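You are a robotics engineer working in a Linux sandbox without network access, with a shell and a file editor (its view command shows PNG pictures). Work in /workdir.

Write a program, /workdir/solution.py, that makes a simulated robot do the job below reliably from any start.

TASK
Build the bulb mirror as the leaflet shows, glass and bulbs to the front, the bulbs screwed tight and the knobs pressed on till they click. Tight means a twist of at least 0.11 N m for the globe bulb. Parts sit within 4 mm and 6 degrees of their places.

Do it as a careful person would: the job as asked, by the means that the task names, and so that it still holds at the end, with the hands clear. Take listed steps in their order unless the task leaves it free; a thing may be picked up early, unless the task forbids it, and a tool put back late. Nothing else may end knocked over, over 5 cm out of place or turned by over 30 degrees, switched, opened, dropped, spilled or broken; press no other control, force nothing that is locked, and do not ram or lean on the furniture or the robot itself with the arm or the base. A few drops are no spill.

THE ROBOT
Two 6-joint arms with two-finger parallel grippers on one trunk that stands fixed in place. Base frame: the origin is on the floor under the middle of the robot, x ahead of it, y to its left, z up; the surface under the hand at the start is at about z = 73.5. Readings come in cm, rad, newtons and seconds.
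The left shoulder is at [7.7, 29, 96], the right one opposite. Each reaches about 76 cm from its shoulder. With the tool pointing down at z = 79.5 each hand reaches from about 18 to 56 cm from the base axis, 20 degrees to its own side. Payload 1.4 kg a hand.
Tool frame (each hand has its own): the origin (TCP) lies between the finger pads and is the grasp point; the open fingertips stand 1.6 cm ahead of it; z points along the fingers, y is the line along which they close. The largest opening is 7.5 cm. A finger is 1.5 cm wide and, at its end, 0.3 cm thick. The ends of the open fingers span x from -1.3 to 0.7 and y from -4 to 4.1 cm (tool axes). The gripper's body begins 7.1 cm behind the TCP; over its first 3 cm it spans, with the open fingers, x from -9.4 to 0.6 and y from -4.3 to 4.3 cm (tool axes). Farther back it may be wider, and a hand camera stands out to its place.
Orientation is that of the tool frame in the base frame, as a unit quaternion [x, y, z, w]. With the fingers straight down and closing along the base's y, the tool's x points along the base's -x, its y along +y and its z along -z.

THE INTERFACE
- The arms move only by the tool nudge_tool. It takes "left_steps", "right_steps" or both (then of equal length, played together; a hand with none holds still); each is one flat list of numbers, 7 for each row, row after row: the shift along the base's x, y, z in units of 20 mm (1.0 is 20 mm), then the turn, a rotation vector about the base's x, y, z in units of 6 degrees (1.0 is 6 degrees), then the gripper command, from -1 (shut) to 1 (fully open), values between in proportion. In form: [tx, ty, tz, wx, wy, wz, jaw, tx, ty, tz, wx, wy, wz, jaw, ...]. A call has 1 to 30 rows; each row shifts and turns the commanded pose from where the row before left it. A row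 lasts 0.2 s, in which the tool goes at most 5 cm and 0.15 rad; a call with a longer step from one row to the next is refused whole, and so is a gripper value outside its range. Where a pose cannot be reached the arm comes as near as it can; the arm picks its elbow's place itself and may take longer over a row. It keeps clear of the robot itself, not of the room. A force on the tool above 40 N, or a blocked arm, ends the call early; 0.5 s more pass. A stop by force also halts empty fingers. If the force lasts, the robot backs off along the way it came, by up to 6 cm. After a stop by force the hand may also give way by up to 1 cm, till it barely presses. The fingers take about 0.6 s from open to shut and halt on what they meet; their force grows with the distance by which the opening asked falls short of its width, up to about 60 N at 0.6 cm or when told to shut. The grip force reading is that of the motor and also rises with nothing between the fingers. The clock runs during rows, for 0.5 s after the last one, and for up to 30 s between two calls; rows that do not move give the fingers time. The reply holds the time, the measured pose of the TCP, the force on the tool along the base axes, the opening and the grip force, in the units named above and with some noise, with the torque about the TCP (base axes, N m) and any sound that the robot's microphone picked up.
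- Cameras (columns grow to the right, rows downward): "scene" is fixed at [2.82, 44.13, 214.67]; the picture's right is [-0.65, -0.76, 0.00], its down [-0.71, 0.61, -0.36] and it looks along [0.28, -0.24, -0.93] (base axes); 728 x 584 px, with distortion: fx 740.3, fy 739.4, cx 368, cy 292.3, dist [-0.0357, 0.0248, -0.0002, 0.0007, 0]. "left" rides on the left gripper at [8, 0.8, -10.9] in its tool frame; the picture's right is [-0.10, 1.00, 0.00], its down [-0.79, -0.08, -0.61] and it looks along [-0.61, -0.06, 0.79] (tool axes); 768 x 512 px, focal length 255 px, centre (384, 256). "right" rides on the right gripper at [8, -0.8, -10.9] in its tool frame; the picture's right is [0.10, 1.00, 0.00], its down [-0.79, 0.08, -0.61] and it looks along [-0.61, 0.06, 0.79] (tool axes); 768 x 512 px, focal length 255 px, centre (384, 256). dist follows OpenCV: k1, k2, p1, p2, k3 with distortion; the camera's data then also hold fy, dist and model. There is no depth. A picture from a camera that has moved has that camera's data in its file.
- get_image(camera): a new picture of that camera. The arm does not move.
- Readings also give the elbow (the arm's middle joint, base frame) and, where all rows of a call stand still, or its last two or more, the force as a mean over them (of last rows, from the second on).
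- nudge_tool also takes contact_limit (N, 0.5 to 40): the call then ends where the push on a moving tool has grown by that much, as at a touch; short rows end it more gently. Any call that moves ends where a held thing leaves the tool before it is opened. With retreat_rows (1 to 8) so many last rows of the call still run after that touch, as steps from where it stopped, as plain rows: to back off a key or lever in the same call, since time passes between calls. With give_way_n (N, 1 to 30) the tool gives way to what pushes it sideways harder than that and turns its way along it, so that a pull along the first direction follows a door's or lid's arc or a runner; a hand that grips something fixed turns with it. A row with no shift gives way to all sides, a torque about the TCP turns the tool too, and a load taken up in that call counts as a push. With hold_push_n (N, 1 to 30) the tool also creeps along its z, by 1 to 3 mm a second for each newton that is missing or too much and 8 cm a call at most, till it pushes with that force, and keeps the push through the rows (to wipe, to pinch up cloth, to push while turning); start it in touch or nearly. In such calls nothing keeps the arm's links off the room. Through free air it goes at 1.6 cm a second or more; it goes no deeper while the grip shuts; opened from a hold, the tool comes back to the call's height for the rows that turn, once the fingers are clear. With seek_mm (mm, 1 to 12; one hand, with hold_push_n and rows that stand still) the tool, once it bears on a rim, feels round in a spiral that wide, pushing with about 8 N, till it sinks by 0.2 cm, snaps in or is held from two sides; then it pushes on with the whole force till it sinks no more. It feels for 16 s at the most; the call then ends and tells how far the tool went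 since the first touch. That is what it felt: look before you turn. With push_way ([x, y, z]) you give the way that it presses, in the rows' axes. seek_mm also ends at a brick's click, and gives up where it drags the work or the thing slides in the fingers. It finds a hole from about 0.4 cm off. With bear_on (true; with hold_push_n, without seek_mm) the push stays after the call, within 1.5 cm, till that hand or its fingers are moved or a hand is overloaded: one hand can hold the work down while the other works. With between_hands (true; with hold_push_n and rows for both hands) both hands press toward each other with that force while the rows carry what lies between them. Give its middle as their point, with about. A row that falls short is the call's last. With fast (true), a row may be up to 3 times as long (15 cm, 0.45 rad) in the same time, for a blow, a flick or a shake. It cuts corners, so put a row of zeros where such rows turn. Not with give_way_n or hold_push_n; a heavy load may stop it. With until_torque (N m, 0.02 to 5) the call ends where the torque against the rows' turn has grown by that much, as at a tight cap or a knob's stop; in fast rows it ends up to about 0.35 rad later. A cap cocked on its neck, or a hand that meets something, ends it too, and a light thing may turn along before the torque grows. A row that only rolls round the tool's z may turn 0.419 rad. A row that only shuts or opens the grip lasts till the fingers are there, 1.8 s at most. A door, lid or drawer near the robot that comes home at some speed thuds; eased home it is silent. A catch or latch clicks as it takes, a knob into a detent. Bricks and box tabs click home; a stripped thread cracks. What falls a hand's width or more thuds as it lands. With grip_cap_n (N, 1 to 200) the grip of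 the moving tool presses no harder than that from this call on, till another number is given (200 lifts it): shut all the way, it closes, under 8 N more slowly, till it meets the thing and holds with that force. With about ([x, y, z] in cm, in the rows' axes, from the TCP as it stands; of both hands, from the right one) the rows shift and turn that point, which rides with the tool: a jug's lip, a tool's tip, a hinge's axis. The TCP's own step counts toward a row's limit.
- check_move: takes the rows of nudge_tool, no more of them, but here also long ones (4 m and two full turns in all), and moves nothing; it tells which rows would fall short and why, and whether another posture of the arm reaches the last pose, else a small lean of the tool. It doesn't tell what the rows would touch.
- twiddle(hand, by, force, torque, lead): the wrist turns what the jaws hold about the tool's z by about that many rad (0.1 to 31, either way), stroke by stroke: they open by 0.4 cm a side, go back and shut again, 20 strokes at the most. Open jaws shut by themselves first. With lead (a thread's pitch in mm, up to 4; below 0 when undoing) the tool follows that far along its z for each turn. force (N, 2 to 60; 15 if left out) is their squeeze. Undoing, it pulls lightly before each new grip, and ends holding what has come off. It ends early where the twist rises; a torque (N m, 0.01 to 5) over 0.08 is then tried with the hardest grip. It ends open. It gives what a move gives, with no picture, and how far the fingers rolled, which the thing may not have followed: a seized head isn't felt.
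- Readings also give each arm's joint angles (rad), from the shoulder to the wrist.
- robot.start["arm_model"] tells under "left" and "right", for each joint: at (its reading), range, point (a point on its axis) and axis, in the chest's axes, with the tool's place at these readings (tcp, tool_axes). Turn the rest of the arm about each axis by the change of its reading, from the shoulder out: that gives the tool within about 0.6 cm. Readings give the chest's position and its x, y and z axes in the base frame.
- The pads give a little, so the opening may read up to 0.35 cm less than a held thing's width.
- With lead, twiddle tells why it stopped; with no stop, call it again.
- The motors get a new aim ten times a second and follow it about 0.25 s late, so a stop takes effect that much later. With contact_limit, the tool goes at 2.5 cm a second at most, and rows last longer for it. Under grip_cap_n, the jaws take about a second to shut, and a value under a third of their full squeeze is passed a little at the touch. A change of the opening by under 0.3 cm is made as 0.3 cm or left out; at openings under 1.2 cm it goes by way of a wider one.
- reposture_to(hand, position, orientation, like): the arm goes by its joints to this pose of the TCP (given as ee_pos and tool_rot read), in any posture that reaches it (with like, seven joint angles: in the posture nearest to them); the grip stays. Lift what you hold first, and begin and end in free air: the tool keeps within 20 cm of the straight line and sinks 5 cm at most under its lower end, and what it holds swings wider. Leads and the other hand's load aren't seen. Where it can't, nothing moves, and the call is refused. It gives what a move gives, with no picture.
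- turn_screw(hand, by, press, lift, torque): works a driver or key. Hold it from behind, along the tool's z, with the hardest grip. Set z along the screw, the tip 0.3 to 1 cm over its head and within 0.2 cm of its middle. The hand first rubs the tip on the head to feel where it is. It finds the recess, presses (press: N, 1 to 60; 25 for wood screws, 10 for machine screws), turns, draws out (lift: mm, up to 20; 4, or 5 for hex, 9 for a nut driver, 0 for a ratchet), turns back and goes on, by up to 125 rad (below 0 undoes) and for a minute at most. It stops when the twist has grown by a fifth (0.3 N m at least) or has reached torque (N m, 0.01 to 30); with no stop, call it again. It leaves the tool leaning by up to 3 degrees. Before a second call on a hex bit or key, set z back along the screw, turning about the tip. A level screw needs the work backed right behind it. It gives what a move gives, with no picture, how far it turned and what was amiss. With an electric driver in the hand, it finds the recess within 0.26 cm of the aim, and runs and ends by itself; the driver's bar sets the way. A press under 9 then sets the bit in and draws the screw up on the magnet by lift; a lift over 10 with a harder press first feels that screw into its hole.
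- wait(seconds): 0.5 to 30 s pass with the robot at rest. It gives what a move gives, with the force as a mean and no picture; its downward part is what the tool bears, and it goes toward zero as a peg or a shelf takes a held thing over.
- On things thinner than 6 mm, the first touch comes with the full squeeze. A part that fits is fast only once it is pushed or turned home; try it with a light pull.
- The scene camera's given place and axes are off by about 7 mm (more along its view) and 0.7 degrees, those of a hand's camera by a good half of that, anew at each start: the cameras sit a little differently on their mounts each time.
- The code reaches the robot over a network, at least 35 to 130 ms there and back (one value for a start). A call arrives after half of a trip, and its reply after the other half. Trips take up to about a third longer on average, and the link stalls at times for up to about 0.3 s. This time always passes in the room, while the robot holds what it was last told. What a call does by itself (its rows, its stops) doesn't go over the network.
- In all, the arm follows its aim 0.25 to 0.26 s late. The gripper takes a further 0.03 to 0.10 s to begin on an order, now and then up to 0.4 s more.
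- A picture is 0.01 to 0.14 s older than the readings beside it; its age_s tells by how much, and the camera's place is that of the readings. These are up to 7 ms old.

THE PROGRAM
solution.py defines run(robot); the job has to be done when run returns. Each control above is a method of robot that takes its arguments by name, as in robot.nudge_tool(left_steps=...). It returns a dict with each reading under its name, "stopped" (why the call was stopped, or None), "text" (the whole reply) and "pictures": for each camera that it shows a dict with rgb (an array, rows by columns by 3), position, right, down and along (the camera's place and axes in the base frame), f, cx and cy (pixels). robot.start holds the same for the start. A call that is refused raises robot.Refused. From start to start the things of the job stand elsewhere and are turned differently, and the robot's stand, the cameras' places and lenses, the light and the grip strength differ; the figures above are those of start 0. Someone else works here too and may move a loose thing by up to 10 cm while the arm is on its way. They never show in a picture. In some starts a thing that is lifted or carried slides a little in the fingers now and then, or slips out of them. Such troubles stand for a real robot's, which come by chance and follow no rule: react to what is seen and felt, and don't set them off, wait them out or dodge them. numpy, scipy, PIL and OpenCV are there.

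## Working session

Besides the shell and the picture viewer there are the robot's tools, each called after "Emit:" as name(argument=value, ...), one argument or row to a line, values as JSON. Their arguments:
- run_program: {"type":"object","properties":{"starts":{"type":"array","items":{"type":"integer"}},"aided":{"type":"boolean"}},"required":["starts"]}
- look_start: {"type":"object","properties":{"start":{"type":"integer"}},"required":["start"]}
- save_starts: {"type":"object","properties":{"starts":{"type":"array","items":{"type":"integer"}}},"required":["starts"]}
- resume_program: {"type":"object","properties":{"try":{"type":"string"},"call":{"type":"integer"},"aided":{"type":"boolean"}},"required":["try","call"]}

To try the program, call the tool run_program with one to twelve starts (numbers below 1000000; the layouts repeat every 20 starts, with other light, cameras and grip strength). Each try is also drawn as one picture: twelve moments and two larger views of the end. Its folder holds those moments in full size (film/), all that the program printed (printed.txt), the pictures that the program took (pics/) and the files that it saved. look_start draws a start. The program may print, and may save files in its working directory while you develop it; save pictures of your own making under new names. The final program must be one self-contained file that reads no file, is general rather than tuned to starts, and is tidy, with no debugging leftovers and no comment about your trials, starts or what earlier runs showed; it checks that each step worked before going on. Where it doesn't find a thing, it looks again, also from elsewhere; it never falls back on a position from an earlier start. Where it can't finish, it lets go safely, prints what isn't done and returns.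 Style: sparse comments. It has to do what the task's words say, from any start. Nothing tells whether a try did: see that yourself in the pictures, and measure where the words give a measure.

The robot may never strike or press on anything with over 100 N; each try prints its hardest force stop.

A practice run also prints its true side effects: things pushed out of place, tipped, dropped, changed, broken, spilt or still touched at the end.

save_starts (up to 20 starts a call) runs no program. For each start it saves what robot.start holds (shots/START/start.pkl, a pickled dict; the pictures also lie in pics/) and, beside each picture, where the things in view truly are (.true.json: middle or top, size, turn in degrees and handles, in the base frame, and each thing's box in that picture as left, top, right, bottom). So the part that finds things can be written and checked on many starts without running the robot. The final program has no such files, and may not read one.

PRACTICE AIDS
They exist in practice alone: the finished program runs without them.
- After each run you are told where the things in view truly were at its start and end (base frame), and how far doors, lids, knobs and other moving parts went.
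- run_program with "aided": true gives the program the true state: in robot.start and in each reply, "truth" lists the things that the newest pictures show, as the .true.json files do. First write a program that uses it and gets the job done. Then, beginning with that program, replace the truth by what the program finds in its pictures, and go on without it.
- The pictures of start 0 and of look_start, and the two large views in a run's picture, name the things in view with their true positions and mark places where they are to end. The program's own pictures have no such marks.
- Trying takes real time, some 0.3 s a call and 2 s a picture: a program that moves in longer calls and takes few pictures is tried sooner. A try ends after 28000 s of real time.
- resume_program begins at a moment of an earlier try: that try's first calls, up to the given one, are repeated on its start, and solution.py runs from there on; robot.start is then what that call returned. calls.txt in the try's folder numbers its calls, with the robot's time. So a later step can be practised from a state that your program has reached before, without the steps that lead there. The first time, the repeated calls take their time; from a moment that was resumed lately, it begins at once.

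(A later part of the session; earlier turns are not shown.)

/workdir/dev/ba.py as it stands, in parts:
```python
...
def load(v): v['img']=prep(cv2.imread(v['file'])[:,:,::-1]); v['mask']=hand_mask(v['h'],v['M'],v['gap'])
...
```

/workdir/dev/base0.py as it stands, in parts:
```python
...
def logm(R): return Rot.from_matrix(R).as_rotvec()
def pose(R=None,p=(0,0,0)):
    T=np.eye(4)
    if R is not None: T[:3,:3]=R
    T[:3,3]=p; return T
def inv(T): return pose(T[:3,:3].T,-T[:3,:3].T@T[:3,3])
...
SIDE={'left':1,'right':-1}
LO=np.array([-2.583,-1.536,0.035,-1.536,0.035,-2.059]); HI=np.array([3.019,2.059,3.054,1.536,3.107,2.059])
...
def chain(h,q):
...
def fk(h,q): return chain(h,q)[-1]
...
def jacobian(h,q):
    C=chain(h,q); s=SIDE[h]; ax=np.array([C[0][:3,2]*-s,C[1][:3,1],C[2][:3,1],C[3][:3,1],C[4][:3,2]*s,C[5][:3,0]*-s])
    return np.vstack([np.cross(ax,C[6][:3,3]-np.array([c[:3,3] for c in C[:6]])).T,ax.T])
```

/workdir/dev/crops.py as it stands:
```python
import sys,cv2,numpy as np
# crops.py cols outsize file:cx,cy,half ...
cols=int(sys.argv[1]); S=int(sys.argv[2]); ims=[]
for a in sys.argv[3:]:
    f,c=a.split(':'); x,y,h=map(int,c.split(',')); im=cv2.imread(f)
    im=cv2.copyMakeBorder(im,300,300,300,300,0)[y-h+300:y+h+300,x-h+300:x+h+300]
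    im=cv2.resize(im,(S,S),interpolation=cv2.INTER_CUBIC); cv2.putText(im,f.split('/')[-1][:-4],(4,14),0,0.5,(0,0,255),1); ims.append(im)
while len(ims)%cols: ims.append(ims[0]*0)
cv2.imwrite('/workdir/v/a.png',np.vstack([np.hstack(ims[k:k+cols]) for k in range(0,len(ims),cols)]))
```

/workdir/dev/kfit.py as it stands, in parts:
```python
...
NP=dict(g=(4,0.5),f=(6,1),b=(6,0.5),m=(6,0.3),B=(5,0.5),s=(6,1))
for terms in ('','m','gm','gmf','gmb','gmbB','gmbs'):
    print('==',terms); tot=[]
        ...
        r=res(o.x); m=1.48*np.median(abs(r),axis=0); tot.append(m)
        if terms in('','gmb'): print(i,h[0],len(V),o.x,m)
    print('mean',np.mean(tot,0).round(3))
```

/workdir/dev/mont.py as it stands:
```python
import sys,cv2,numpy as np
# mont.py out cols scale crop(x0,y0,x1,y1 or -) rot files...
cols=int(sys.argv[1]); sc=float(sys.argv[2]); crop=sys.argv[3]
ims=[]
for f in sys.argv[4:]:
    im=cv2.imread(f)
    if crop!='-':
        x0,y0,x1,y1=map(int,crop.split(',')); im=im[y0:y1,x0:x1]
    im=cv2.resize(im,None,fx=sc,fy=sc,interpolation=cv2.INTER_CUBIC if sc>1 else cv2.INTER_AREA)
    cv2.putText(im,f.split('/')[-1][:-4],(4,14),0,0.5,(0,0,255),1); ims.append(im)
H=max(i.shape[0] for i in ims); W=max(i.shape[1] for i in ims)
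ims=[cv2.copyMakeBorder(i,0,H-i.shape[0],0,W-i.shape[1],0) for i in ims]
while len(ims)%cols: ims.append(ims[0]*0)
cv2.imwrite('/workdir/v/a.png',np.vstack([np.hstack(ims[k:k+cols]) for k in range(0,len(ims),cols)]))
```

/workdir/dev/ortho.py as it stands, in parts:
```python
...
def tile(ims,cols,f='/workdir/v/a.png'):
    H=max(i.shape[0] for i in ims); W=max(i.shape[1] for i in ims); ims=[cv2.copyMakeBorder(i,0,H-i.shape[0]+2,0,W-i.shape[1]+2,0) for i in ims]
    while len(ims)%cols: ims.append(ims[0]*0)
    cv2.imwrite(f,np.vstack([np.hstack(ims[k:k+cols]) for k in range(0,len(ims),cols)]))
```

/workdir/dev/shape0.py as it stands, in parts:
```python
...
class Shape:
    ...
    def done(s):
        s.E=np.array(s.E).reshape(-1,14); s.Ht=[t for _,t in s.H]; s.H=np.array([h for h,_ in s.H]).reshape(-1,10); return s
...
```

```bash
cd /workdir; python - <<'E'
import json,glob
for s in range(20):
    f=sorted(glob.glob(f'shots/{s}/pics/*scene*.true.json'))
    t=json.load(open(f[0]))
    if s==0: print(json.dumps(t)[:1500])
    break
E
ls shots/0 shots/0/pics; cat runs/006_start8/calls.txt | head; ls runs/006_start8
```

```text
{"time_s": 0.0, "things": [{"name": "mirror base", "centre": [46.1, 18.8, 75.5], "size": [29.0, 12.0, 4.1], "yaw": -171.0, "tilt": 0, "foot_top_z": [73.5, 77.6], "box": [250, 247, 389, 382]}, {"name": "mirror post", "centre": [47.1, 51.2, 76.0], "size": [3.6, 23.1, 4.3], "yaw": -91.0, "tilt": 0, "foot_top_z": [73.9, 78.2], "box": [154, 367, 234, 466]}, {"name": "mirror post", "centre": [49.9, 42.7, 76.0], "size": [3.6, 23.1, 4.3], "yaw": -91.0, "tilt": 0, "foot_top_z": [73.9, 78.2], "box": [182, 329, 260, 426]}, {"name": "mirror top rail", "centre": [49.5, 58.3, 76.0], "size": [24.6, 3.6, 4.3], "yaw": -1.0, "tilt": 0, "foot_top_z": [73.9, 78.2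], "box": [107, 371, 199, 485]}, {"name": "gold finial", "centre": [38.4, 33.4, 75.1], "size": [2.1, 2.1, 3.3], "yaw": 14.0, "tilt": 0, "foot_top_z": [73.5, 76.8], "box": [285, 381, 296, 394]}, {"name": "gold finial", "centre": [34.2, 40.7, 75.5], "size": [2.1, 2.1, 3.3], "yaw": 17.0, "tilt": 0, "foot_top_z": [73.9, 77.2], "box": [269, 422, 280, 434]}, {"name": "mirror pane", "centre": [57.4, -16.3, 82.1], "size": [18.4, 0.4, 15.9], "yaw": -97.0, "tilt": 0, "foot_top_z": [74.2, 90.1], "box": [380, 116, 458, 195]}, {"name": "globe bulb", "centre": [41.4, -7.0, 77.3], "size": [4.0, 4.0, 6.4], "yaw": -97.0, "tilt": 0, "foot_top_z": [74.1, 80.4], "box": [426, 236, 445, 256]}, {"name": "globe bulb", "centre": [40.5, -14.4, 77.3], "size": [4.0, 4.0, 6.4], "yaw": -97.0, "tilt": 0, "foot_top_z": [74.1, 80.4], "box": [455, 218, 475, 238]}, {"name
shots/0:
pics
start.pkl

shots/0/pics:
000_left.json
000_left.png
000_left.true.json
000_right.json
000_right.png
000_right.true.json
000_scene.json
000_scene.png
000_scene.true.json
1 3.4 s nudge_tool
2 4.7 s nudge_tool
3 6.5 s nudge_tool
4 7.3 s nudge_tool
5 8.6 s nudge_tool
6 9.4 s nudge_tool
7 10.6 s nudge_tool
8 11.6 s nudge_tool
9 12.8 s nudge_tool
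10 13.7 s nudge_tool
calls.txt
film
film.png
log.pkl
pics
printed.txt
solution.py
```

```bash
cd /workdir; python dev/mont.py 2 1 - runs/004_start2/p005.png runs/004_start2/p007.png runs/004_start2/p034.png runs/004_start2/p036.png; python - <<'E'
import json,glob
for s in range(20):
    T={}
    for f in sorted(glob.glob(f'shots/{s}/pics/*.true.json')):
        for t in json.load(open(f))['things']: T[(t['name'],tuple(t['centre']))]=t
    o=[]
    for n,a in (('mirror base','B'),('mirror post','P'),('mirror top rail','R'),('gold finial','F'),('mirror pane','G'),('control knob','K')):
        for t in T.values():
            if t['name']==n: o.append(f"{a}{t['centre'][0]:.0f},{t['centre'][1]:.0f}"+(f"@{t['yaw']:.0f}" if a in 'BPRG' else ''))
    print(s,' '.join(o))
E
```

```text
0 B46,19@-171 P47,51@-91 P50,43@-91 R50,58@-1 F38,33 F34,41 G57,-16@-97 K34,-10 K34,-18
1 B35,12@24 P40,45@-90 P37,38@-82 R39,53@0 F23,46 F41,28 G46,-20@-92 K23,-15 K22,-23
2 B42,6@-8 P42,40@-87 P43,33@-87 R41,48@3 F26,44 F26,24 G52,-24@-90 K28,-20 K28,-28
3 B34,1@-122 P35,37@97 P38,29@-92 R38,44@-2 F28,20 F41,19 G48,-31@-91 K24,-28 K24,-33
4 B35,15@176 P38,41@-84 P40,35@-87 R37,49@6 F22,44 F22,39 G47,-25@-89 K24,-21 K25,-27
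5 B38,-2@-94 P39,28@-90 P39,20@-90 R38,36@0 F22,34 F25,18 G48,-34@-91 K24,-30 K24,-37
6 B53,-3@-169 P52,30@-95 P52,22@-95 R52,37@-5 F37,30 F38,13 G62,-34@-90 K38,-32 K38,-38
7 B52,9@176 P54,46@-88 P54,38@-88 R53,53@2 F38,49 F54,29 G62,-18@-92 K39,-14 K38,-22
8 B50,1@-93 P52,33@-84 P56,25@-98 R50,40@6 F36,20 F41,20 G62,-30@-90 K38,-26 K38,-34
9 B46,12@-76 P48,45@-82 P50,37@-82 R47,52@8 F34,43 F34,36 G56,-19@-90 K33,-15 K33,-23
10 B36,-3@156 P37,32@-90 P42,26@-95 R37,40@0 F23,23 F22,38 G46,-29@-90 K22,-26 K23,-33
11 B35,8@136 P38,40@-88 P39,32@-88 R38,47@2 F22,43 F23,32 G46,-23@-91 K23,-19 K23,-27
12 B42,5@154 P45,40@-87 P45,32@-87 R43,48@3 F28,43 F28,39 G52,-24@-90 K28,-20 K26,-27
13 B42,-4@30 P42,33@-86 P43,25@-86 R41,41@4 F26,22 F30,14 G52,-34@-90 K28,-30 K27,-38
14 B36,-4@-87 P40,28@-91 P40,21@-91 R39,36@-1 F24,33 F23,29 G47,-35@-92 K24,-30 K23,-38
15 B45,4@52 P48,36@-87 P48,28@-87 R47,43@3 F32,39 F32,31 G57,-30@-90 K32,-27 K33,-34
16 B35,2@-109 P38,35@-86 P38,27@-86 R37,43@4 F22,38 F22,23 G46,-31@-89 K22,-27 K22,-34
17 B36,-1@-22 P37,37@-94 P34,28@-90 R37,45@-4 F24,19 F31,19 G47,-30@-90 K23,-26 K23,-34
18 B56,18@-104 P55,52@-86 P55,44@-86 R53,59@4 F38,52 F43,33 G61,-13@-86 K38,-10 K38,-18
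19 B35,12@-18 P39,42@-92 P38,34@-92 R38,50@-2 F23,47 F22,32 G47,-20@-90 K22,-16 K23,-24
```

View /workdir/v/a.png

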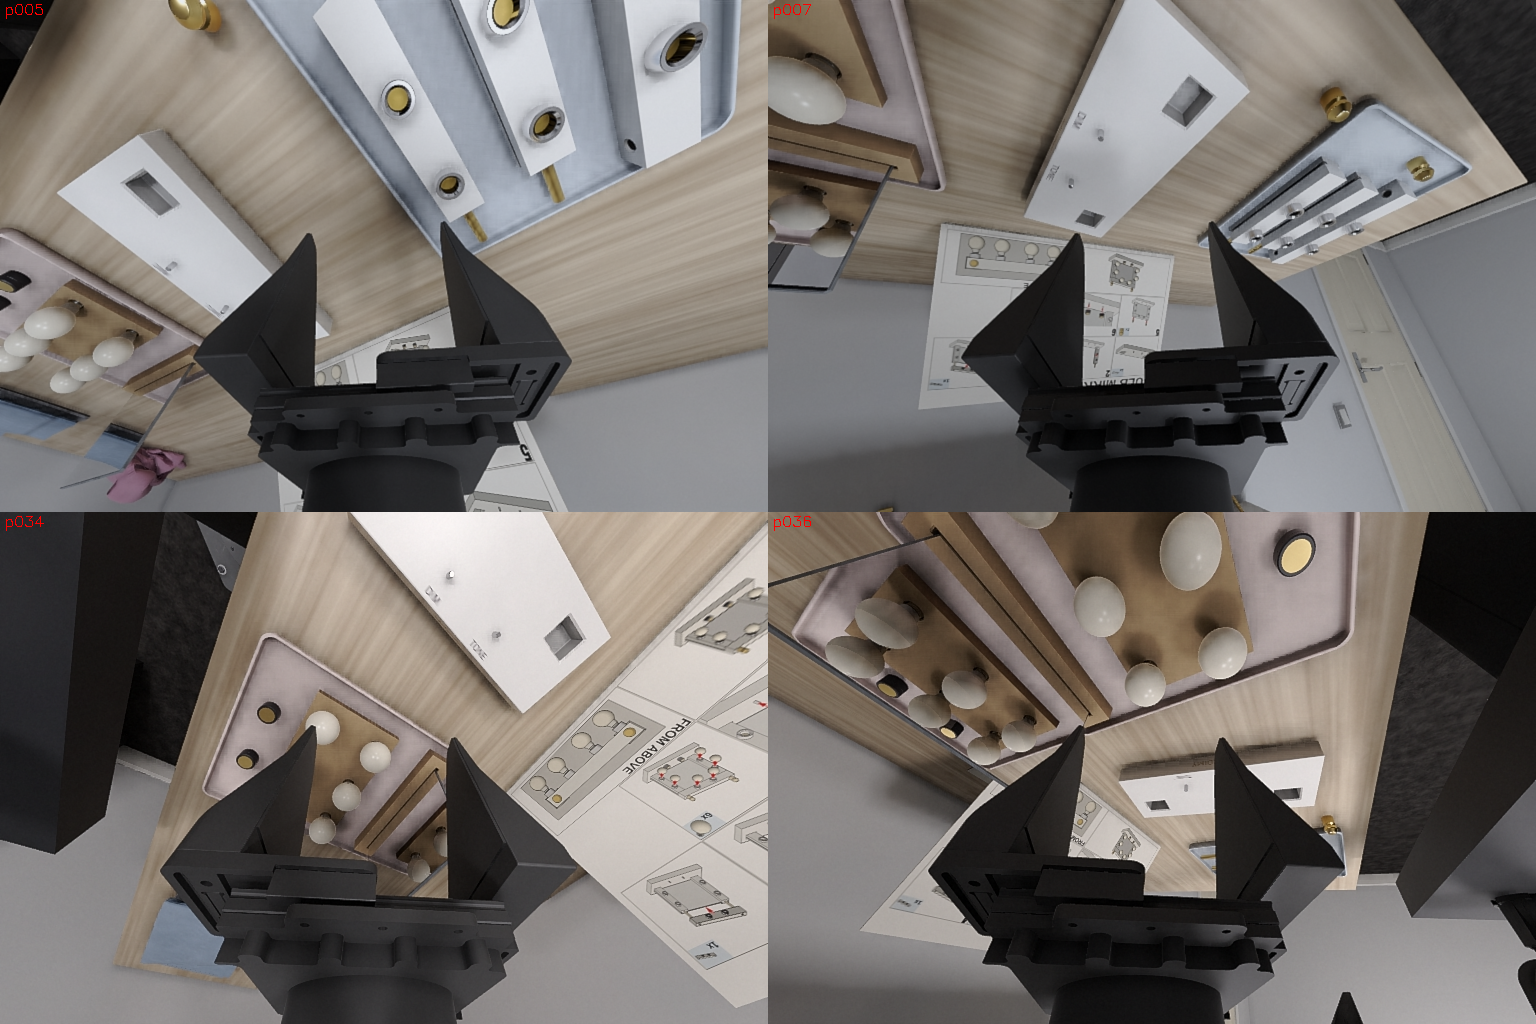

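```bash
cd /workdir; time python dev/kfit.py 2>&1 | cut -c1-260 | tail -32; python - <<'E'
import pickle
S,d=pickle.load(open('/workdir/dev/S2.pkl','rb')); print({k:round(float(v),2) for k,v in d.items()})
E
```

```text
15 r 19 [-1.68  1.12 -1.03  1.93 -2.92 -1.16] [0.16 0.21 0.18 0.18 0.26 0.24]
2 l 13 [-0.64  0.96 -1.26  1.85 -0.1   0.87] [0.03 0.16 0.1  0.17 0.14 0.15]
2 r 14 [-0.26  0.33 -0.25  0.82  0.53  1.45] [0.05 0.1  0.16 0.19 0.26 0.22]
5 l 4 [ 1.18 -3.51  4.73 -5.52 -0.95  2.96] [0.14 0.1  0.17 0.24 0.55 0.17]
5 r 14 [ 1.12 -0.51  0.02  0.03  1.31 -1.04] [0.1  0.17 0.09 0.27 0.21 0.3 ]
9 l 13 [ 0.69 -1.04  1.03 -0.85  1.38 -0.68] [0.07 0.12 0.11 0.12 0.13 0.14]
9 r 15 [ 0.09 -0.83  1.25 -1.13 -0.4  -1.43] [0.09 0.11 0.11 0.22 0.34 0.12]
0 l 13 [-0.7   0.6  -0.75  1.19 -1.62  0.18] [0.23 0.11 0.19 0.24 0.19 0.13]
0 r 11 [-0.15 -0.89  1.24 -0.89 -0.53  0.22] [0.09 0.13 0.16 0.18 0.19 0.21]
mean [0.1  0.13 0.13 0.19 0.24 0.19]
== m
mean [0.08 0.09 0.12 0.17 0.15 0.21]
== gm
mean [0.07 0.08 0.07 0.17 0.15 0.2 ]
== gmf
mean [0.04 0.06 0.07 0.13 0.12 0.16]
== gmb
15 l 16 [ 0.15 -0.95  0.8  -0.61  0.48  0.95  0.04 -0.02 -0.05  0.   -0.03 -0.04 -0.06 -0.    0.06  0.07  0.06  0.01  0.04 -0.18  0.12 -0.  ] [0.06 0.08 0.05 0.12 0.12 0.18]
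15 r 19 [-1.64  1.61 -4.13  1.73 -2.7  -1.15  0.01  0.55 -0.24 -0.09 -0.13 -0.06  0.04 -0.04  0.02  0.    0.12  0.04 -0.32 -0.29  0.07 -0.01] [0.07 0.11 0.09 0.17 0.11 0.17]
2 l 13 [-0.55  1.03 -2.9   2.11 -0.07  0.93 -0.01  0.28  0.21 -0.03 -0.   -0.09  0.02  0.04  0.04  0.07 -0.01  0.06  0.16  0.05  0.01 -0.01] [0.04 0.11 0.05 0.18 0.15 0.22]
2 r 14 [-0.18 -1.01 -1.52  0.69  0.56  1.61  0.17  0.25  0.22 -0.23 -0.07 -0.07 -0.09  0.03  0.1   0.13  0.   -0.    0.03  0.1  -0.03  0.  ] [0.05 0.02 0.06 0.11 0.11 0.18]
5 l 4 [-0.59 -2.93  0.55 -3.04 -1.22  1.2   0.16 -0.12  0.02  0.03  0.06 -0.25 -0.09 -0.17 -0.02  0.02  1.93  0.27  0.42 -0.04  0.07 -0.08] [0.06 0.06 0.07 0.15 0.13 0.16]
5 r 14 [ 0.75 -1.28  0.38 -0.44  1.86 -1.48  0.12 -0.13  0.61 -0.23 -0.04 -0.11 -0.06 -0.15 -0.12 -0.18  0.34  0.11 -0.18 -0.13  0.67 -0.03] [0.08 0.07 0.05 0.08 0.06 0.28]
9 l 13 [ 0.6  -1.15  1.   -0.9   1.3  -0.72  0.07 -0.06  0.16 -0.11  0.03 -0.05 -0.12 -0.02  0.01  0.1   0.15 -0.1  -0.07 -0.12 -0.15  0.02] [0.03 0.04 0.05 0.1  0.12 0.13]
9 r 15 [ 0.13 -1.64  0.32 -1.66 -0.48 -1.38  0.1   0.2   0.2   0.28 -0.13 -0.03  0.01  0.08 -0.02  0.07  0.06  0.01 -0.2   0.08  0.22 -0.  ] [0.04 0.04 0.05 0.15 0.16 0.09]
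0 l 13 [-0.53  1.05 -2.07  0.97 -1.78  0.33 -0.04  0.28  0.06  0.07 -0.01 -0.11 -0.04 -0.01  0.17 -0.02 -0.05  0.17 -0.1  -0.2   0.08 -0.03] [0.07 0.1  0.06 0.14 0.09 0.22]
0 r 11 [-0.31 -1.5   0.88 -0.81 -0.68  0.07  0.1  -0.02  0.29  0.09 -0.22 -0.06 -0.03  0.02 -0.06 -0.01  0.19  0.08  0.    0.15 -0.11 -0.02] [0.06 0.06 0.05 0.11 0.23 0.19]
mean [0.06 0.07 0.06 0.13 0.13 0.18]
== gmbB
mean [0.04 0.06 0.04 0.08 0.09 0.16]
== gmbs
mean [0.05 0.05 0.05 0.12 0.12 0.16]
{'bh': 2.96, 'px': 10.5, 'py': 2.19, 'pw': 1.82, 'pd': 1.52, 'pz': 0.15, 'sx': 3.5, 'sy': -2.5, 'sr': 0.3, 'dep': 1.5, 'pl': 18.18, 's1': 6.81, 's2': 14.39, 'sor': 1.13, 'sir': 0.67, 'siz': 0.2, 'str': 0.46, 'sty': 0.02, 'rs': 4.0, 'rh': 10.49, 'rhr': 0.46, 'rhy': -0.16, 'g0': 0.3, 'g1': 0.9, 'br': 2.01, 'bz': 4.43, 'kr': 1.2, 'kg': 0.96, 'kh': 1.82}
real	0m39.736s
user	0m38.527s
sys	0m0.212s
```

```bash
cd /workdir; sed -i "s/for terms in ('','m','gm','gmf','gmb','gmbB','gmbs'):/for terms in ('B','gB','bB','gbB','fB'):/; s/if terms in('','gmb')/if terms in('B','gbB')/" dev/kfit.py; python dev/kfit.py 2>&1 | cut -c1-260 | tail -32; python - <<'E'
import pickle
for s in (0,1,2,3):
    d=pickle.load(open(f'/workdir/shots/{s}/start.pkl','rb')); print(d['chest position'],d['chest axes'] if 'chest axes' in d else None)
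E
```

```text
== B
15 l 16 [ 0.02 -0.21  0.09 -0.37  0.39  0.88 -0.23  0.02 -0.09  0.19 -0.03] [0.05 0.08 0.03 0.11 0.14 0.24]
15 r 19 [-1.06  1.2   0.53  1.12 -3.68 -0.47  0.74 -0.38  0.19 -0.48 -1.15] [0.07 0.14 0.04 0.14 0.15 0.14]
2 l 13 [ 0.06  0.15 -0.43  2.13 -0.19  1.56  0.61  0.34 -0.32  0.04 -0.29] [0.03 0.07 0.02 0.1  0.08 0.14]
2 r 14 [-0.27  0.76 -0.08  0.68 -0.06  1.71  0.14 -0.08 -0.01 -0.45 -0.78] [0.06 0.1  0.08 0.1  0.29 0.24]
5 l 4 [-0.94  0.09  1.24 -6.07 -1.85  1.03 -2.06  0.03  0.59  0.52 -0.26] [0.06 0.04 0.04 0.2  0.16 0.14]
5 r 14 [ 0.61 -0.44  1.64 -1.74  0.57 -1.53 -0.    0.11  0.77 -0.68 -0.33] [0.06 0.14 0.06 0.25 0.21 0.32]
9 l 13 [ 0.22 -0.2   0.36 -0.82  1.06 -0.99 -0.34 -0.2  -0.03  0.18 -0.32] [0.07 0.04 0.03 0.06 0.17 0.18]
9 r 15 [-0.43 -0.68  0.39 -0.95 -1.07 -1.72 -0.45 -0.04  0.08 -0.77  0.11] [0.05 0.13 0.05 0.23 0.17 0.14]
0 l 13 [-0.3   0.29  0.5   0.99 -1.54  0.58  0.52  0.38 -0.2   0.03 -0.73] [0.05 0.11 0.08 0.13 0.18 0.13]
0 r 11 [-0.4   0.24  0.49 -0.74 -1.15  0.23 -0.2  -0.09 -0.   -0.33 -0.8 ] [0.13 0.12 0.07 0.11 0.19 0.1 ]
mean [0.06 0.1  0.05 0.14 0.17 0.18]
== gB
mean [0.05 0.09 0.04 0.12 0.14 0.18]
== bB
mean [0.06 0.08 0.06 0.12 0.13 0.17]
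== gbB
15 l 16 [-0.04 -0.3  -0.17 -0.29  0.41  0.82  0.01  0.01  0.22  0.12 -0.05 -0.04 -0.08  0.01  0.07  0.05 -0.29 -0.   -0.16  0.16  0.02] [0.03 0.1  0.04 0.09 0.1  0.19]
15 r 19 [-0.97  0.04 -1.19  2.01 -3.52 -0.44  0.1   0.2   0.61  1.22 -0.08 -0.05 -0.01 -0.01 -0.03  0.01  0.84 -0.34 -0.38 -0.24 -1.23] [0.06 0.06 0.03 0.07 0.15 0.1 ]
2 l 13 [ 0.04 -0.2  -1.29  2.11 -0.2   1.54  0.06  0.16  0.18  0.2  -0.   -0.1   0.    0.01  0.01  0.08  0.59  0.34 -0.33  0.03 -0.36] [0.03 0.07 0.03 0.13 0.14 0.23]
2 r 14 [-0.21 -0.74 -0.71  0.99  0.26  1.71  0.14  0.07  0.31  0.04 -0.07 -0.06 -0.06  0.04  0.1   0.13  0.11 -0.03 -0.22 -0.23 -0.42] [0.05 0.04 0.03 0.1  0.1  0.22]
5 l 4 [-1.13 -1.12 -0.27 -2.57 -1.54  0.87  0.04 -0.19  0.49  0.11 -0.01 -0.23  0.03 -0.1  -0.07 -0.1  -2.15 -0.12 -1.    0.05 -0.37] [0.11 0.07 0.06 0.13 0.1  0.26]
5 r 14 [ 0.33 -1.09  0.97 -0.81  1.03 -1.84  0.11 -0.04  0.98  0.08  0.01 -0.07 -0.01 -0.15 -0.22 -0.17 -0.1   0.45  0.23 -0.03 -0.55] [0.03 0.06 0.07 0.11 0.07 0.3 ]
9 l 13 [ 0.2  -0.4   0.45 -0.78  1.11 -1.02  0.03 -0.04  0.2  -0.02  0.03 -0.03 -0.07  0.    0.    0.1  -0.32 -0.23 -0.09  0.1  -0.36] [0.04 0.04 0.02 0.07 0.11 0.15]
9 r 15 [-0.37 -0.36 -0.87 -1.21 -1.1  -1.68  0.02  0.27  0.16  0.87 -0.15 -0.06  0.02  0.05 -0.05  0.07 -0.38 -0.03  0.14 -0.47 -0.3 ] [0.04 0.06 0.04 0.1  0.06 0.07]
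0 l 13 [-0.33  0.24 -0.25  1.04 -1.54  0.54  0.03  0.1   0.25  0.06 -0.02 -0.06 -0.03 -0.   -0.05 -0.05  0.5   0.35 -0.2   0.03 -0.81] [0.04 0.11 0.06 0.08 0.06 0.15]
0 r 11 [-0.4  -0.1  -0.33 -0.75 -0.96  0.16  0.02  0.13  0.11  0.07 -0.19 -0.04  0.04  0.06 -0.08 -0.04 -0.28 -0.07  0.02 -0.29 -0.49] [0.05 0.05 0.05 0.09 0.14 0.09]
mean [0.05 0.07 0.04 0.1  0.1  0.17]
== fB
mean [0.05 0.07 0.04 0.12 0.13 0.14]
[0.0, -0.01, 95.99] [[1.0, 0.0, 0.0], [0.0, 1.0, 0.0], [0.0, 0.0, 1.0]]
[-0.01, 0.02, 96.0] [[1.0, 0.0, 0.0], [0.0, 1.0, 0.0], [0.0, 0.0, 1.0]]
[-0.01, 0.01, 95.99] [[1.0, 0.0, 0.0], [0.0, 1.0, 0.0], [0.0, 0.0, 1.0]]
[0.02, -0.01, 96.03] [[1.0, 0.0, 0.0], [0.0, 1.0, 0.0], [0.0, 0.0, 1.0]]
```

```bash
cd /workdir; cat > dev/kfit2.py <<'E'
exec(open('dev/kfit.py').read().split("def model")[0])
def links(h,q):
    C=chain(h,q); return [C[0]]+[inv(C[i])@C[i+1] for i in range(6)]
def jac_terms(h,v):
    C=chain(h,v['q']); s=SIDE[h]; p=C[6][:3,3]; J=jacobian(h,v['q']); out={}
    def six(T): R=T[:3,:3]; return np.hstack([np.vstack([R,np.zeros((3,3))]),np.vstack([np.cross(R.T,p-T[:3,3]).T,R])*D])
    out['o']=(J*D,[10]*6); out['g']=(J[:,1:5]*v['g'][1:5]*D,[0.5]*4); out['b']=(J*D*np.tanh((v['qc']-v['q'])/0.002),[0.15]*6)
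    out['f']=(J*(v['qc']-v['q']),[1]*6)
    out['B']=(six(pose(None,(6,30*s,90))),[1,1,1,1,1,1]); out['T']=(six(C[6]),[1,1,1,4,4,4]); out['m']=(six(C[6]@v['M']),[.1,.1,.1,.2,.2,.2])
    out['L']=(np.c_[np.r_[C[1][:3,2],0,0,0],np.r_[C[2][:3,0],0,0,0],np.r_[C[3][:3,0],0,0,0],np.r_[C[0][:3,0],0,0,0]],[1]*4)
    out['K']=(np.hstack([six(c) for c in C[:5]]),[.1,.1,.1,.3,.3,.3]*5)
    out['s']=(J*D*(v['q']-[0.5,0.5,1.6,0.8,1.57,0]),[1]*6)
    out['c']=(np.c_[J*D*np.sin(v['q']),J*D*np.cos(v['q'])],[1]*12)
    return out
data=[]
for i,h,V in A:
    if len(V)<8: continue
    x=np.zeros(6)
    for it in range(4):
        rr=[];JJ=[]
        for v in V:
            T=fk(h,v['q']+x); Tt=v['T']@inv(v['M']); rr.append(np.r_[Tt[:3,3]-T[:3,3],logm(Tt[:3,:3]@T[:3,:3].T)]); JJ.append(jacobian(h,v['q']+x))
        w=np.tile(1/np.r_[[0.08]*3,[0.2*D]*3],len(V))
        if it<3: x=x+np.linalg.lstsq(np.vstack(JJ)*w[:,None],np.concatenate(rr)*w,rcond=None)[0]
    data.append((i,h,x,np.concatenate(rr)*w,[jac_terms(h,v) for v in V],w))
for terms in 'o og ob of oB oT om oL oK os oc ogb ogbB ogbT ogbL ogbK ogbs ogbc ogbm ogbBm ogf ogfB'.split():
    tot=0; cv=[]; xs=[]
    for i,h,x0,r,JT,w in data:
        J=np.vstack([np.hstack([t[k][0]*t[k][1] for k in terms]) for t in JT])*w[:,None]; n=len(JT); e=[]
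        def fit(m):
            ww=np.ones(m.sum())
            for it in range(5):
                x=np.linalg.solve(J[m].T@(J[m]*ww[:,None])+np.eye(J.shape[1]),J[m].T@(ww*r[m])); ww=1/np.sqrt(1+(J[m]@x-r[m])**2/2)
            return x
        for k in range(n):
            m=np.arange(6*n)//6!=k; e.append((J[~m]@fit(m)-r[~m])*np.r_[[0.08]*3,[0.2]*3])
        cv.append(e); xs.append(fit(np.ones(6*n,bool))*np.concatenate([JT[0][k][1] for k in terms]))
    e=np.vstack(cv); print(terms,(1.48*np.median(abs(e),axis=0)).round(3),np.sqrt((e**2).mean(0)).round(3))
    if terms in sys.argv: print(np.array(xs)[:,6:])
E
python dev/kfit2.py og oL ob of
```

```text
o [0.1  0.15 0.14 0.2  0.24 0.2 ] [0.12 0.16 0.14 0.28 0.25 0.24]
og [0.06 0.15 0.08 0.18 0.21 0.21] [0.1  0.15 0.11 0.25 0.22 0.24]
[[ 0.03  0.08  0.03  0.28]
 [ 0.03  0.48  0.48 -0.16]
 [-0.07  0.54 -0.15 -0.23]
 [ 0.17  0.27  0.25 -0.47]
 [ 0.11  0.11  1.07  0.26]
 [ 0.1   0.01  0.27  0.12]
 [ 0.12  0.57 -0.    1.02]
 [-0.04  0.26  0.27 -0.24]
 [ 0.12  0.17  0.14  0.02]]
ob [0.09 0.14 0.13 0.19 0.22 0.23] [0.11 0.16 0.14 0.27 0.25 0.22]
[[-0.02 -0.03 -0.08  0.01  0.05  0.05]
 [-0.1  -0.08  0.03 -0.11 -0.    0.03]
 [ 0.01 -0.11  0.03  0.07  0.05  0.07]
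 [-0.07 -0.14  0.05  0.05  0.13  0.09]
 [-0.   -0.06  0.05 -0.15 -0.16 -0.14]
 [ 0.02  0.   -0.1  -0.01 -0.    0.07]
 [-0.11  0.03 -0.03  0.07 -0.13  0.08]
 [ 0.   -0.1   0.03 -0.15  0.16 -0.  ]
 [-0.22 -0.09 -0.06 -0.02 -0.11  0.01]]
of [0.09 0.14 0.14 0.22 0.21 0.22] [0.11 0.15 0.14 0.27 0.26 0.2 ]
[[ 0.01 -0.04 -0.22  0.02  0.07  0.09]
 [-0.49 -0.27 -0.18 -0.26 -0.01  0.08]
 [-0.08 -0.21  0.18  0.1   0.13  0.15]
 [-0.28 -0.35  0.07  0.11  0.25  0.17]
 [-0.09 -0.21 -0.17 -0.3  -0.43 -0.2 ]
 [ 0.04  0.16 -0.07  0.04  0.01  0.08]
 [-0.65  0.18  0.02  0.08 -0.18  0.12]
 [-0.02 -0.27 -0.11 -0.14  0.25  0.01]
 [-1.1  -0.32 -0.36 -0.08 -0.18  0.01]]
oB [0.07 0.12 0.06 0.14 0.2  0.2 ] [0.08 0.11 0.07 0.21 0.19 0.23]
oT [0.1  0.12 0.13 0.18 0.16 0.21] [0.12 0.13 0.12 0.22 0.18 0.23]
om [0.1  0.12 0.13 0.2  0.16 0.21] [0.12 0.12 0.13 0.22 0.19 0.23]
oL [0.08 0.17 0.07 0.21 0.24 0.2 ] [0.11 0.15 0.1  0.27 0.25 0.24]
[[-0.08 -0.06 -0.02 -0.21]
 [ 0.03  0.66 -0.43 -0.61]
 [-0.04  0.07  0.14  0.4 ]
 [ 0.1  -0.15 -0.2  -0.54]
 [ 0.27  0.22 -0.39 -0.56]
 [ 0.21  0.05  0.2  -0.61]
 [ 0.05 -0.03 -0.22 -0.39]
 [ 0.04  0.28 -0.15  0.05]
 [ 0.12  0.48 -0.13 -0.93]]
oK [0.08 0.16 0.09 0.2  0.21 0.19] [0.1  0.14 0.1  0.23 0.22 0.21]
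os [0.08 0.14 0.1  0.2  0.21 0.27] [0.1  0.13 0.11 0.26 0.24 0.26]
oc [0.08 0.15 0.09 0.22 0.23 0.29] [0.11 0.13 0.11 0.26 0.26 0.3 ]
ogb [0.07 0.12 0.09 0.19 0.19 0.25] [0.1  0.15 0.11 0.25 0.22 0.22]
ogbB [0.06 0.1  0.06 0.14 0.16 0.19] [0.08 0.1  0.06 0.16 0.17 0.21]
ogbT [0.08 0.11 0.09 0.16 0.17 0.23] [0.11 0.13 0.1  0.22 0.2  0.21]
ogbL [0.08 0.13 0.08 0.18 0.16 0.25] [0.1  0.15 0.1  0.23 0.21 0.22]
ogbK [0.08 0.13 0.07 0.17 0.19 0.2 ] [0.09 0.14 0.1  0.2  0.19 0.2 ]
ogbs [0.09 0.14 0.09 0.19 0.2  0.25] [0.1  0.13 0.11 0.25 0.23 0.25]
ogbc [0.09 0.14 0.09 0.2  0.24 0.25] [0.1  0.13 0.11 0.25 0.25 0.29]
ogbm [0.08 0.1  0.08 0.17 0.16 0.24] [0.1  0.13 0.1  0.21 0.19 0.21]
ogbBm [0.07 0.09 0.06 0.12 0.15 0.19] [0.07 0.09 0.06 0.14 0.16 0.2 ]
ogf [0.08 0.14 0.09 0.19 0.18 0.21] [0.1  0.15 0.11 0.25 0.22 0.2 ]
ogfB [0.07 0.1  0.06 0.13 0.16 0.18] [0.07 0.1  0.07 0.14 0.17 0.18]
```

```bash
cd /workdir; python - <<'E'
import pickle,json,glob,numpy as np
d=pickle.load(open('shots/0/start.pkl','rb')); p=d['pictures']['left']; print({k:v for k,v in p.items() if k!='rgb'})
p=d['pictures']['scene']; R=np.array([p['right'],p['down'],p['along']]).T; c=np.array(p['position'])
for uv in ((0,188),(330,0)):
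    r=R@np.array([(uv[0]-p['cx'])/p['f'],(uv[1]-p['cy'])/p['f'],1])
    print([ (c+r*(z-c[2])/r[2]).round(1) for z in (110,120,130,140)])
zs=set()
for f in glob.glob('shots/*/pics/*.true.json'):
    for t in json.load(open(f))['things']:
        if t['name']=='mirror base': zs.add(t['foot_top_z'][0])
        if not any(k in t['name'] for k in ('mirror','bulb','knob','finial')): print(f.split('/')[1],t['name'],t['centre'],t['size'],t['yaw'],end=' | ') if 'scene' in f else 0
print(zs)
E
python dev/mont.py 4 0.5 - shots/{1,3,6,8,10,13,16,18}/pics/000_scene.png
```

```text
{'position': array([ 22.31,  14.96, 110.97]), 'right': array([ 0.1069,  0.9942, -0.0093]), 'down': array([ 0.7847, -0.0786,  0.6148]), 'along': array([ 0.6106, -0.0731, -0.7885]), 'f': 254.8, 'cx': 384.0, 'cy': 256.0, 'age_s': 0.026}
[array([ 85.9,  50.6, 110. ]), array([ 78.,  50., 120.]), array([ 70. ,  49.4, 130. ]), array([ 62.1,  48.8, 140. ])]
[array([ 80.9, -14. , 110. ]), array([ 73.4,  -8.4, 120. ]), array([ 66. ,  -2.9, 130. ]), array([ 58.5,   2.7, 140. ])]
8 frame parts tray [48.8, 32.6, 74.3] [26.0, 32.0, 1.6] -84.0 | 5 frame parts tray [36.2, 28.0, 74.3] [26.0, 32.0, 1.6] -90.0 | 9 folded shorts [44.4, -74.5, 75.9] [31.7, 27.8, 1.6] -89.0 | 13 frame parts tray [39.4, 33.0, 74.3] [26.0, 32.0, 1.6] -86.0 | 6 frame parts tray [49.5, 30.0, 74.3] [26.0, 32.0, 1.6] -95.0 | 7 frame parts tray [51.0, 45.8, 74.3] [26.0, 32.0, 1.6] -88.0 | 0 folded shorts [44.4, -69.5, 75.9] [31.7, 27.8, 1.6] -89.0 | 10 frame parts tray [34.5, 32.1, 74.3] [26.0, 32.0, 1.6] -90.0 | 18 frame parts tray [51.7, 51.6, 74.3] [26.0, 32.0, 1.6] -86.0 | 12 frame parts tray [41.7, 39.9, 74.3] [26.0, 32.0, 1.6] -87.0 | 16 frame parts tray [34.9, 35.0, 74.3] [26.0, 32.0, 1.6] -86.0 | {73.5}
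```

View /workdir/v/a.png

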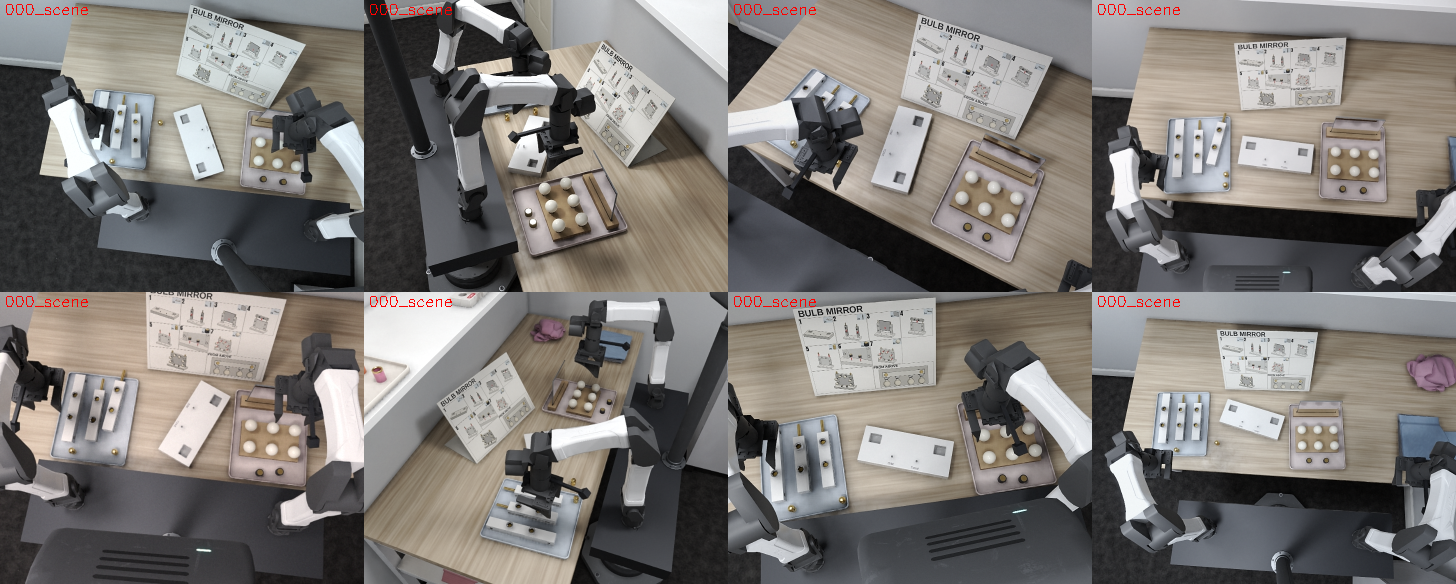

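```bash
mkdir -p /workdir/src; cd /workdir/src; cat > a_geom.py <<'E'
"""Builds the bulb mirror with two arms, guided by the hand cameras. Lengths are in cm."""
import itertools

import cv2
import numpy as np
from scipy.spatial.transform import Rotation

DEG = np.pi / 180
X, Y, Z = np.eye(3)
EYE = np.eye(4)
TABLE = 73.5


class Failed(Exception):
    """A step could not be done."""


# ---------------------------------------------------------------- poses

def norm(v):
    return np.linalg.norm(v, axis=-1)


def unit(v):
    v = np.asarray(v, float)
    return v / np.maximum(norm(v), 1e-12)[..., None]


def move(x, y=None, z=None):
    p = np.asarray(x, float) if y is None else np.stack(np.broadcast_arrays(x, y, z), -1)
    T = np.broadcast_to(EYE, p.shape[:-1] + (4, 4)).copy()
    T[..., :3, 3] = p
    return T


def turn(axis, angle):
    c, s = np.cos(angle), np.sin(angle)
    i, j = (axis + 1) % 3, (axis + 2) % 3
    T = np.broadcast_to(EYE, np.shape(c) + (4, 4)).copy()
    T[..., i, i], T[..., i, j], T[..., j, i], T[..., j, j] = c, -s, s, c
    return T


def rx(degrees):
    return turn(0, np.multiply(degrees, DEG))


def ry(degrees):
    return turn(1, np.multiply(degrees, DEG))


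def rz(degrees):
    return turn(2, np.multiply(degrees, DEG))


def frame(R, p):
    T = move(p)
    T[..., :3, :3] = R
    return T


def inv(T):
    R = np.swapaxes(T[..., :3, :3], -1, -2)
    return frame(R, -(R @ T[..., :3, 3:])[..., 0])


def apply(T, points):
    return np.asarray(points, float) @ np.swapaxes(T[..., :3, :3], -1, -2) + T[..., :3, 3]


def exp6(d):
    return frame(cv2.Rodrigues(np.array(d[3:], float))[0], d[:3])


def log6(T):
    return np.r_[T[:3, 3], Rotation.from_matrix(T[:3, :3]).as_rotvec()]


def difference(T, T0):
    """Shift and turn, in the base's axes, that take T0 to T."""
    return np.r_[T[:3, 3] - T0[:3, 3], Rotation.from_matrix(T[:3, :3] @ T0[:3, :3].T).as_rotvec()]


def adjoint(T):
    R = T[:3, :3]
    return np.block([[R, np.cross(T[:3, 3], R.T).T], [np.zeros((3, 3)), R]])


def spread(shift, degrees):
    return np.r_[np.broadcast_to(shift, 3), np.broadcast_to(degrees, 3) * DEG]


def heading(v):
    return np.arctan2(v[..., 1], v[..., 0]) / DEG


def wrap(degrees, period=360):
    return (degrees + period / 2) % period - period / 2


def grid(*axes):
    return [a.ravel() for a in np.meshgrid(*[np.asarray(a, float) for a in axes], indexing='ij')]


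def tool(p, yaw=0, pitch=0, roll=0):
    """Tool pose at p: pitch 0 points down, 90 along the yaw with the camera underneath."""
    return move(p) @ rz(yaw) @ ry(180 - np.asarray(pitch)) @ rz(roll)


# ---------------------------------------------------------------- arm kinematics

LOW = np.array([-2.583, -1.536, 0.035, -1.536, 0.035, -2.059])
HIGH = np.array([3.019, 2.059, 3.054, 1.536, 3.107, 2.059])
UPPER, FORE, FORE_BEND = 26.4, np.hypot(24.5, 6), np.arctan2(6, 24.5)
FLANGE = move(16.63, 0, -4.4) @ ry(90)
LINKS = [move(2, 0, 0), move(0, 0, UPPER), move(24.5, 0, 6), move(7.4, 0, 0)]


def chain(side, q):
    """Frames of the six joints and of the tool."""
    C = [move(6, 30 * side, 96) @ turn(2, -side * q[..., 0])]
    C.append(C[-1] @ LINKS[0] @ turn(1, q[..., 1]))
    C.append(C[-1] @ LINKS[1] @ turn(1, q[..., 2] - np.pi / 2))
    C.append(C[-1] @ LINKS[2] @ turn(1, q[..., 3]))
    C.append(C[-1] @ LINKS[3] @ turn(2, side * (q[..., 4] - np.pi / 2)))
    C.append(C[-1] @ turn(0, -side * q[..., 5]))
    return np.stack(C + [C[-1] @ FLANGE], -3)


def forward(side, q):
    return chain(side, q)[..., 6, :, :]


def inverse(side, T):
    """Joint angles for tool poses; NaN where the arm is too short."""
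    W = T @ inv(FLANGE)
    w = W[..., :3, 3] - (6, 30 * side, 96)
    azimuth = np.arctan2(w[..., 1], w[..., 0])
    M = turn(2, -azimuth) @ W
    dip = np.arctan2(-M[..., 2, 0], M[..., 0, 0])
    x = np.hypot(w[..., 0], w[..., 1]) - 2 - 7.4 * np.cos(dip)
    z = w[..., 2] + 7.4 * np.sin(dip)
    d = np.hypot(x, z)
    with np.errstate(invalid='ignore', divide='ignore'):
        q2 = np.pi / 2 - np.arctan2(z, x) - np.arccos((UPPER ** 2 + d * d - FORE ** 2) / (2 * UPPER * d))
        q3 = np.pi - np.arccos((UPPER ** 2 + FORE ** 2 - d * d) / (2 * UPPER * FORE)) + FORE_BEND
        q4 = wrap(dip - q2 - q3 + np.pi / 2, 2 * np.pi)
    q5 = side * np.arcsin(np.clip(M[..., 1, 0], -1, 1)) + np.pi / 2
    return np.stack([-side * azimuth, q2, q3, q4, q5, -side * np.arctan2(-M[..., 1, 2], M[..., 1, 1])], -1)


def joint_room(q):
    """Degrees to the nearest joint limit or to a straight elbow."""
    room = np.minimum(q - LOW, HIGH - q).min(-1)
    return np.nan_to_num(np.minimum(room, (q[..., 2] - 0.55) / 2), nan=-9) / DEG


def joint_twists(side, C):
    """Motion about the origin that each joint causes, as a 6 x 6 matrix."""
    axes = np.array([-side * C[0, :3, 2], C[1, :3, 1], C[2, :3, 1], C[3, :3, 1],
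                     side * C[4, :3, 2], -side * C[5, :3, 0]])
    return np.vstack([np.cross(C[:6, :3, 3], axes).T, axes.T])


def levers(C):
    """Level distances from the shoulder, elbow and wrist to the hand, on which gravity pulls."""
    hand = C[..., 5, :3, 3] + 5 * C[..., 5, :3, 0]
    reach = ((hand[..., None, :] - C[..., :6, :3, 3]) * C[..., :1, :3, 0]).sum(-1)
    return (reach - (0, 30, 25, 7, 0, 0)) * (0, 1, 1, 1, 0, 0)
E
cd /workdir; python - <<'E'
import pickle
src=open('src/a_geom.py').read(); g={}; exec(src,g)
exec(open('dev/base0.py').read())
rng=np.random.default_rng(0)
for h in SIDE:
    q=rng.uniform(LO,HI,(200,6)); q[:,0]*=0.4; q[:,1]=rng.uniform(0,1,200); q[:,2]=rng.uniform(.6,2.5,200)
    T=g['forward'](SIDE[h],q); print(abs(T[5]-fk(h,q[5])).max(), np.nanmedian(abs(g['inverse'](SIDE[h],T)-q)), abs(g['tool']((1,2,3),10,20,30)-tool((1,2,3),10,20,30)).max())
import timeit
print(timeit.timeit(lambda:g['chain'](1,q[0]),number=200)/200, timeit.timeit(lambda:g['chain'](1,q),number=20)/20)
E
python dev/crops.py 4 380 runs/004_start2/p036.png:1000,0,1 2>/dev/null; ls runs/003_start0 | head -80 | tr '\n' ' '; ls v pics
```

```text
5.551115123125783e-17 1.1102230246251565e-16 1.6653345369377348e-16
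5.551115123125783e-17 1.1102230246251565e-16 1.6653345369377348e-16
6.431829499888409e-05 0.00018766514999697393
calls.txt film film.png log.pkl p001.png p002.png p003.png p004.png p005.png p006.png p007.png p008.png p009.png p010.png p011.png p012.png p013.png p014.png p015.png p016.png p017.png p018.png p019.png p020.png p021.png p022.png p023.png p024.png p025.png p026.png p027.png p028.png p029.png p030.png p031.png pics printed.txt solution.py pics:

v:
a.png
o001.png
o002.png
o003.png
o004.png
o005.png
o006.png
o007.png
o008.png
o009.png
o010.png
o011.png
o012.png
o013.png
o014.png
o015.png
o016.png
o017.png
o018.png
o019.png
o020.png
o021.png
o022.png
o023.png
o024.png
o025.png
o026.png
o027.png
o028.png
o029.png
o030.png
o031.png
sc0.png
sc12.png
sc16.png
sc4.png
sc8.png
```

```bash
cd /workdir; python dev/mont.py 4 0.5 - runs/004_start9/p0{33,34,35,36,39,40,41,42,45,46,47,48,51,52,53,54}.png; cat dev/ortho.py
```

```text
def ortho(im,Tc,T,u,v,w0,ur,vr,res,tick=1):
    """plane: point = a*u+b*v+w0 in frame T"""
    a=np.arange(ur[0],ur[1],res); b=np.arange(vr[1],vr[0],-res); A,B=np.meshgrid(a,b)
    uv,z=project(Tc,apply(T,A[...,None]*u+B[...,None]*v+w0)); o=cv2.remap(im,uv.astype(np.float32),None,cv2.INTER_CUBIC)
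    for t in np.arange(np.ceil(ur[0]/tick)*tick,ur[1],tick):
        x=int(round((t-ur[0])/res)); o[::6,min(x,o.shape[1]-1)]=(0,0,255); cv2.putText(o,'%g'%t,(x+1,10),0,0.35,(0,0,255))
    for t in np.arange(np.ceil(vr[0]/tick)*tick,vr[1],tick):
        y=int(round((vr[1]-t)/res)); o[min(y,o.shape[0]-1),::6]=(0,0,255); cv2.putText(o,'%g'%t,(1,y-1),0,0.35,(0,0,255))
    return o
def tile(ims,cols,f='/workdir/v/a.png'):
    H=max(i.shape[0] for i in ims); W=max(i.shape[1] for i in ims); ims=[cv2.copyMakeBorder(i,0,H-i.shape[0]+2,0,W-i.shape[1]+2,0) for i in ims]
    while len(ims)%cols: ims.append(ims[0]*0)
    cv2.imwrite(f,np.vstack([np.hstack(ims[k:k+cols]) for k in range(0,len(ims),cols)]))
```

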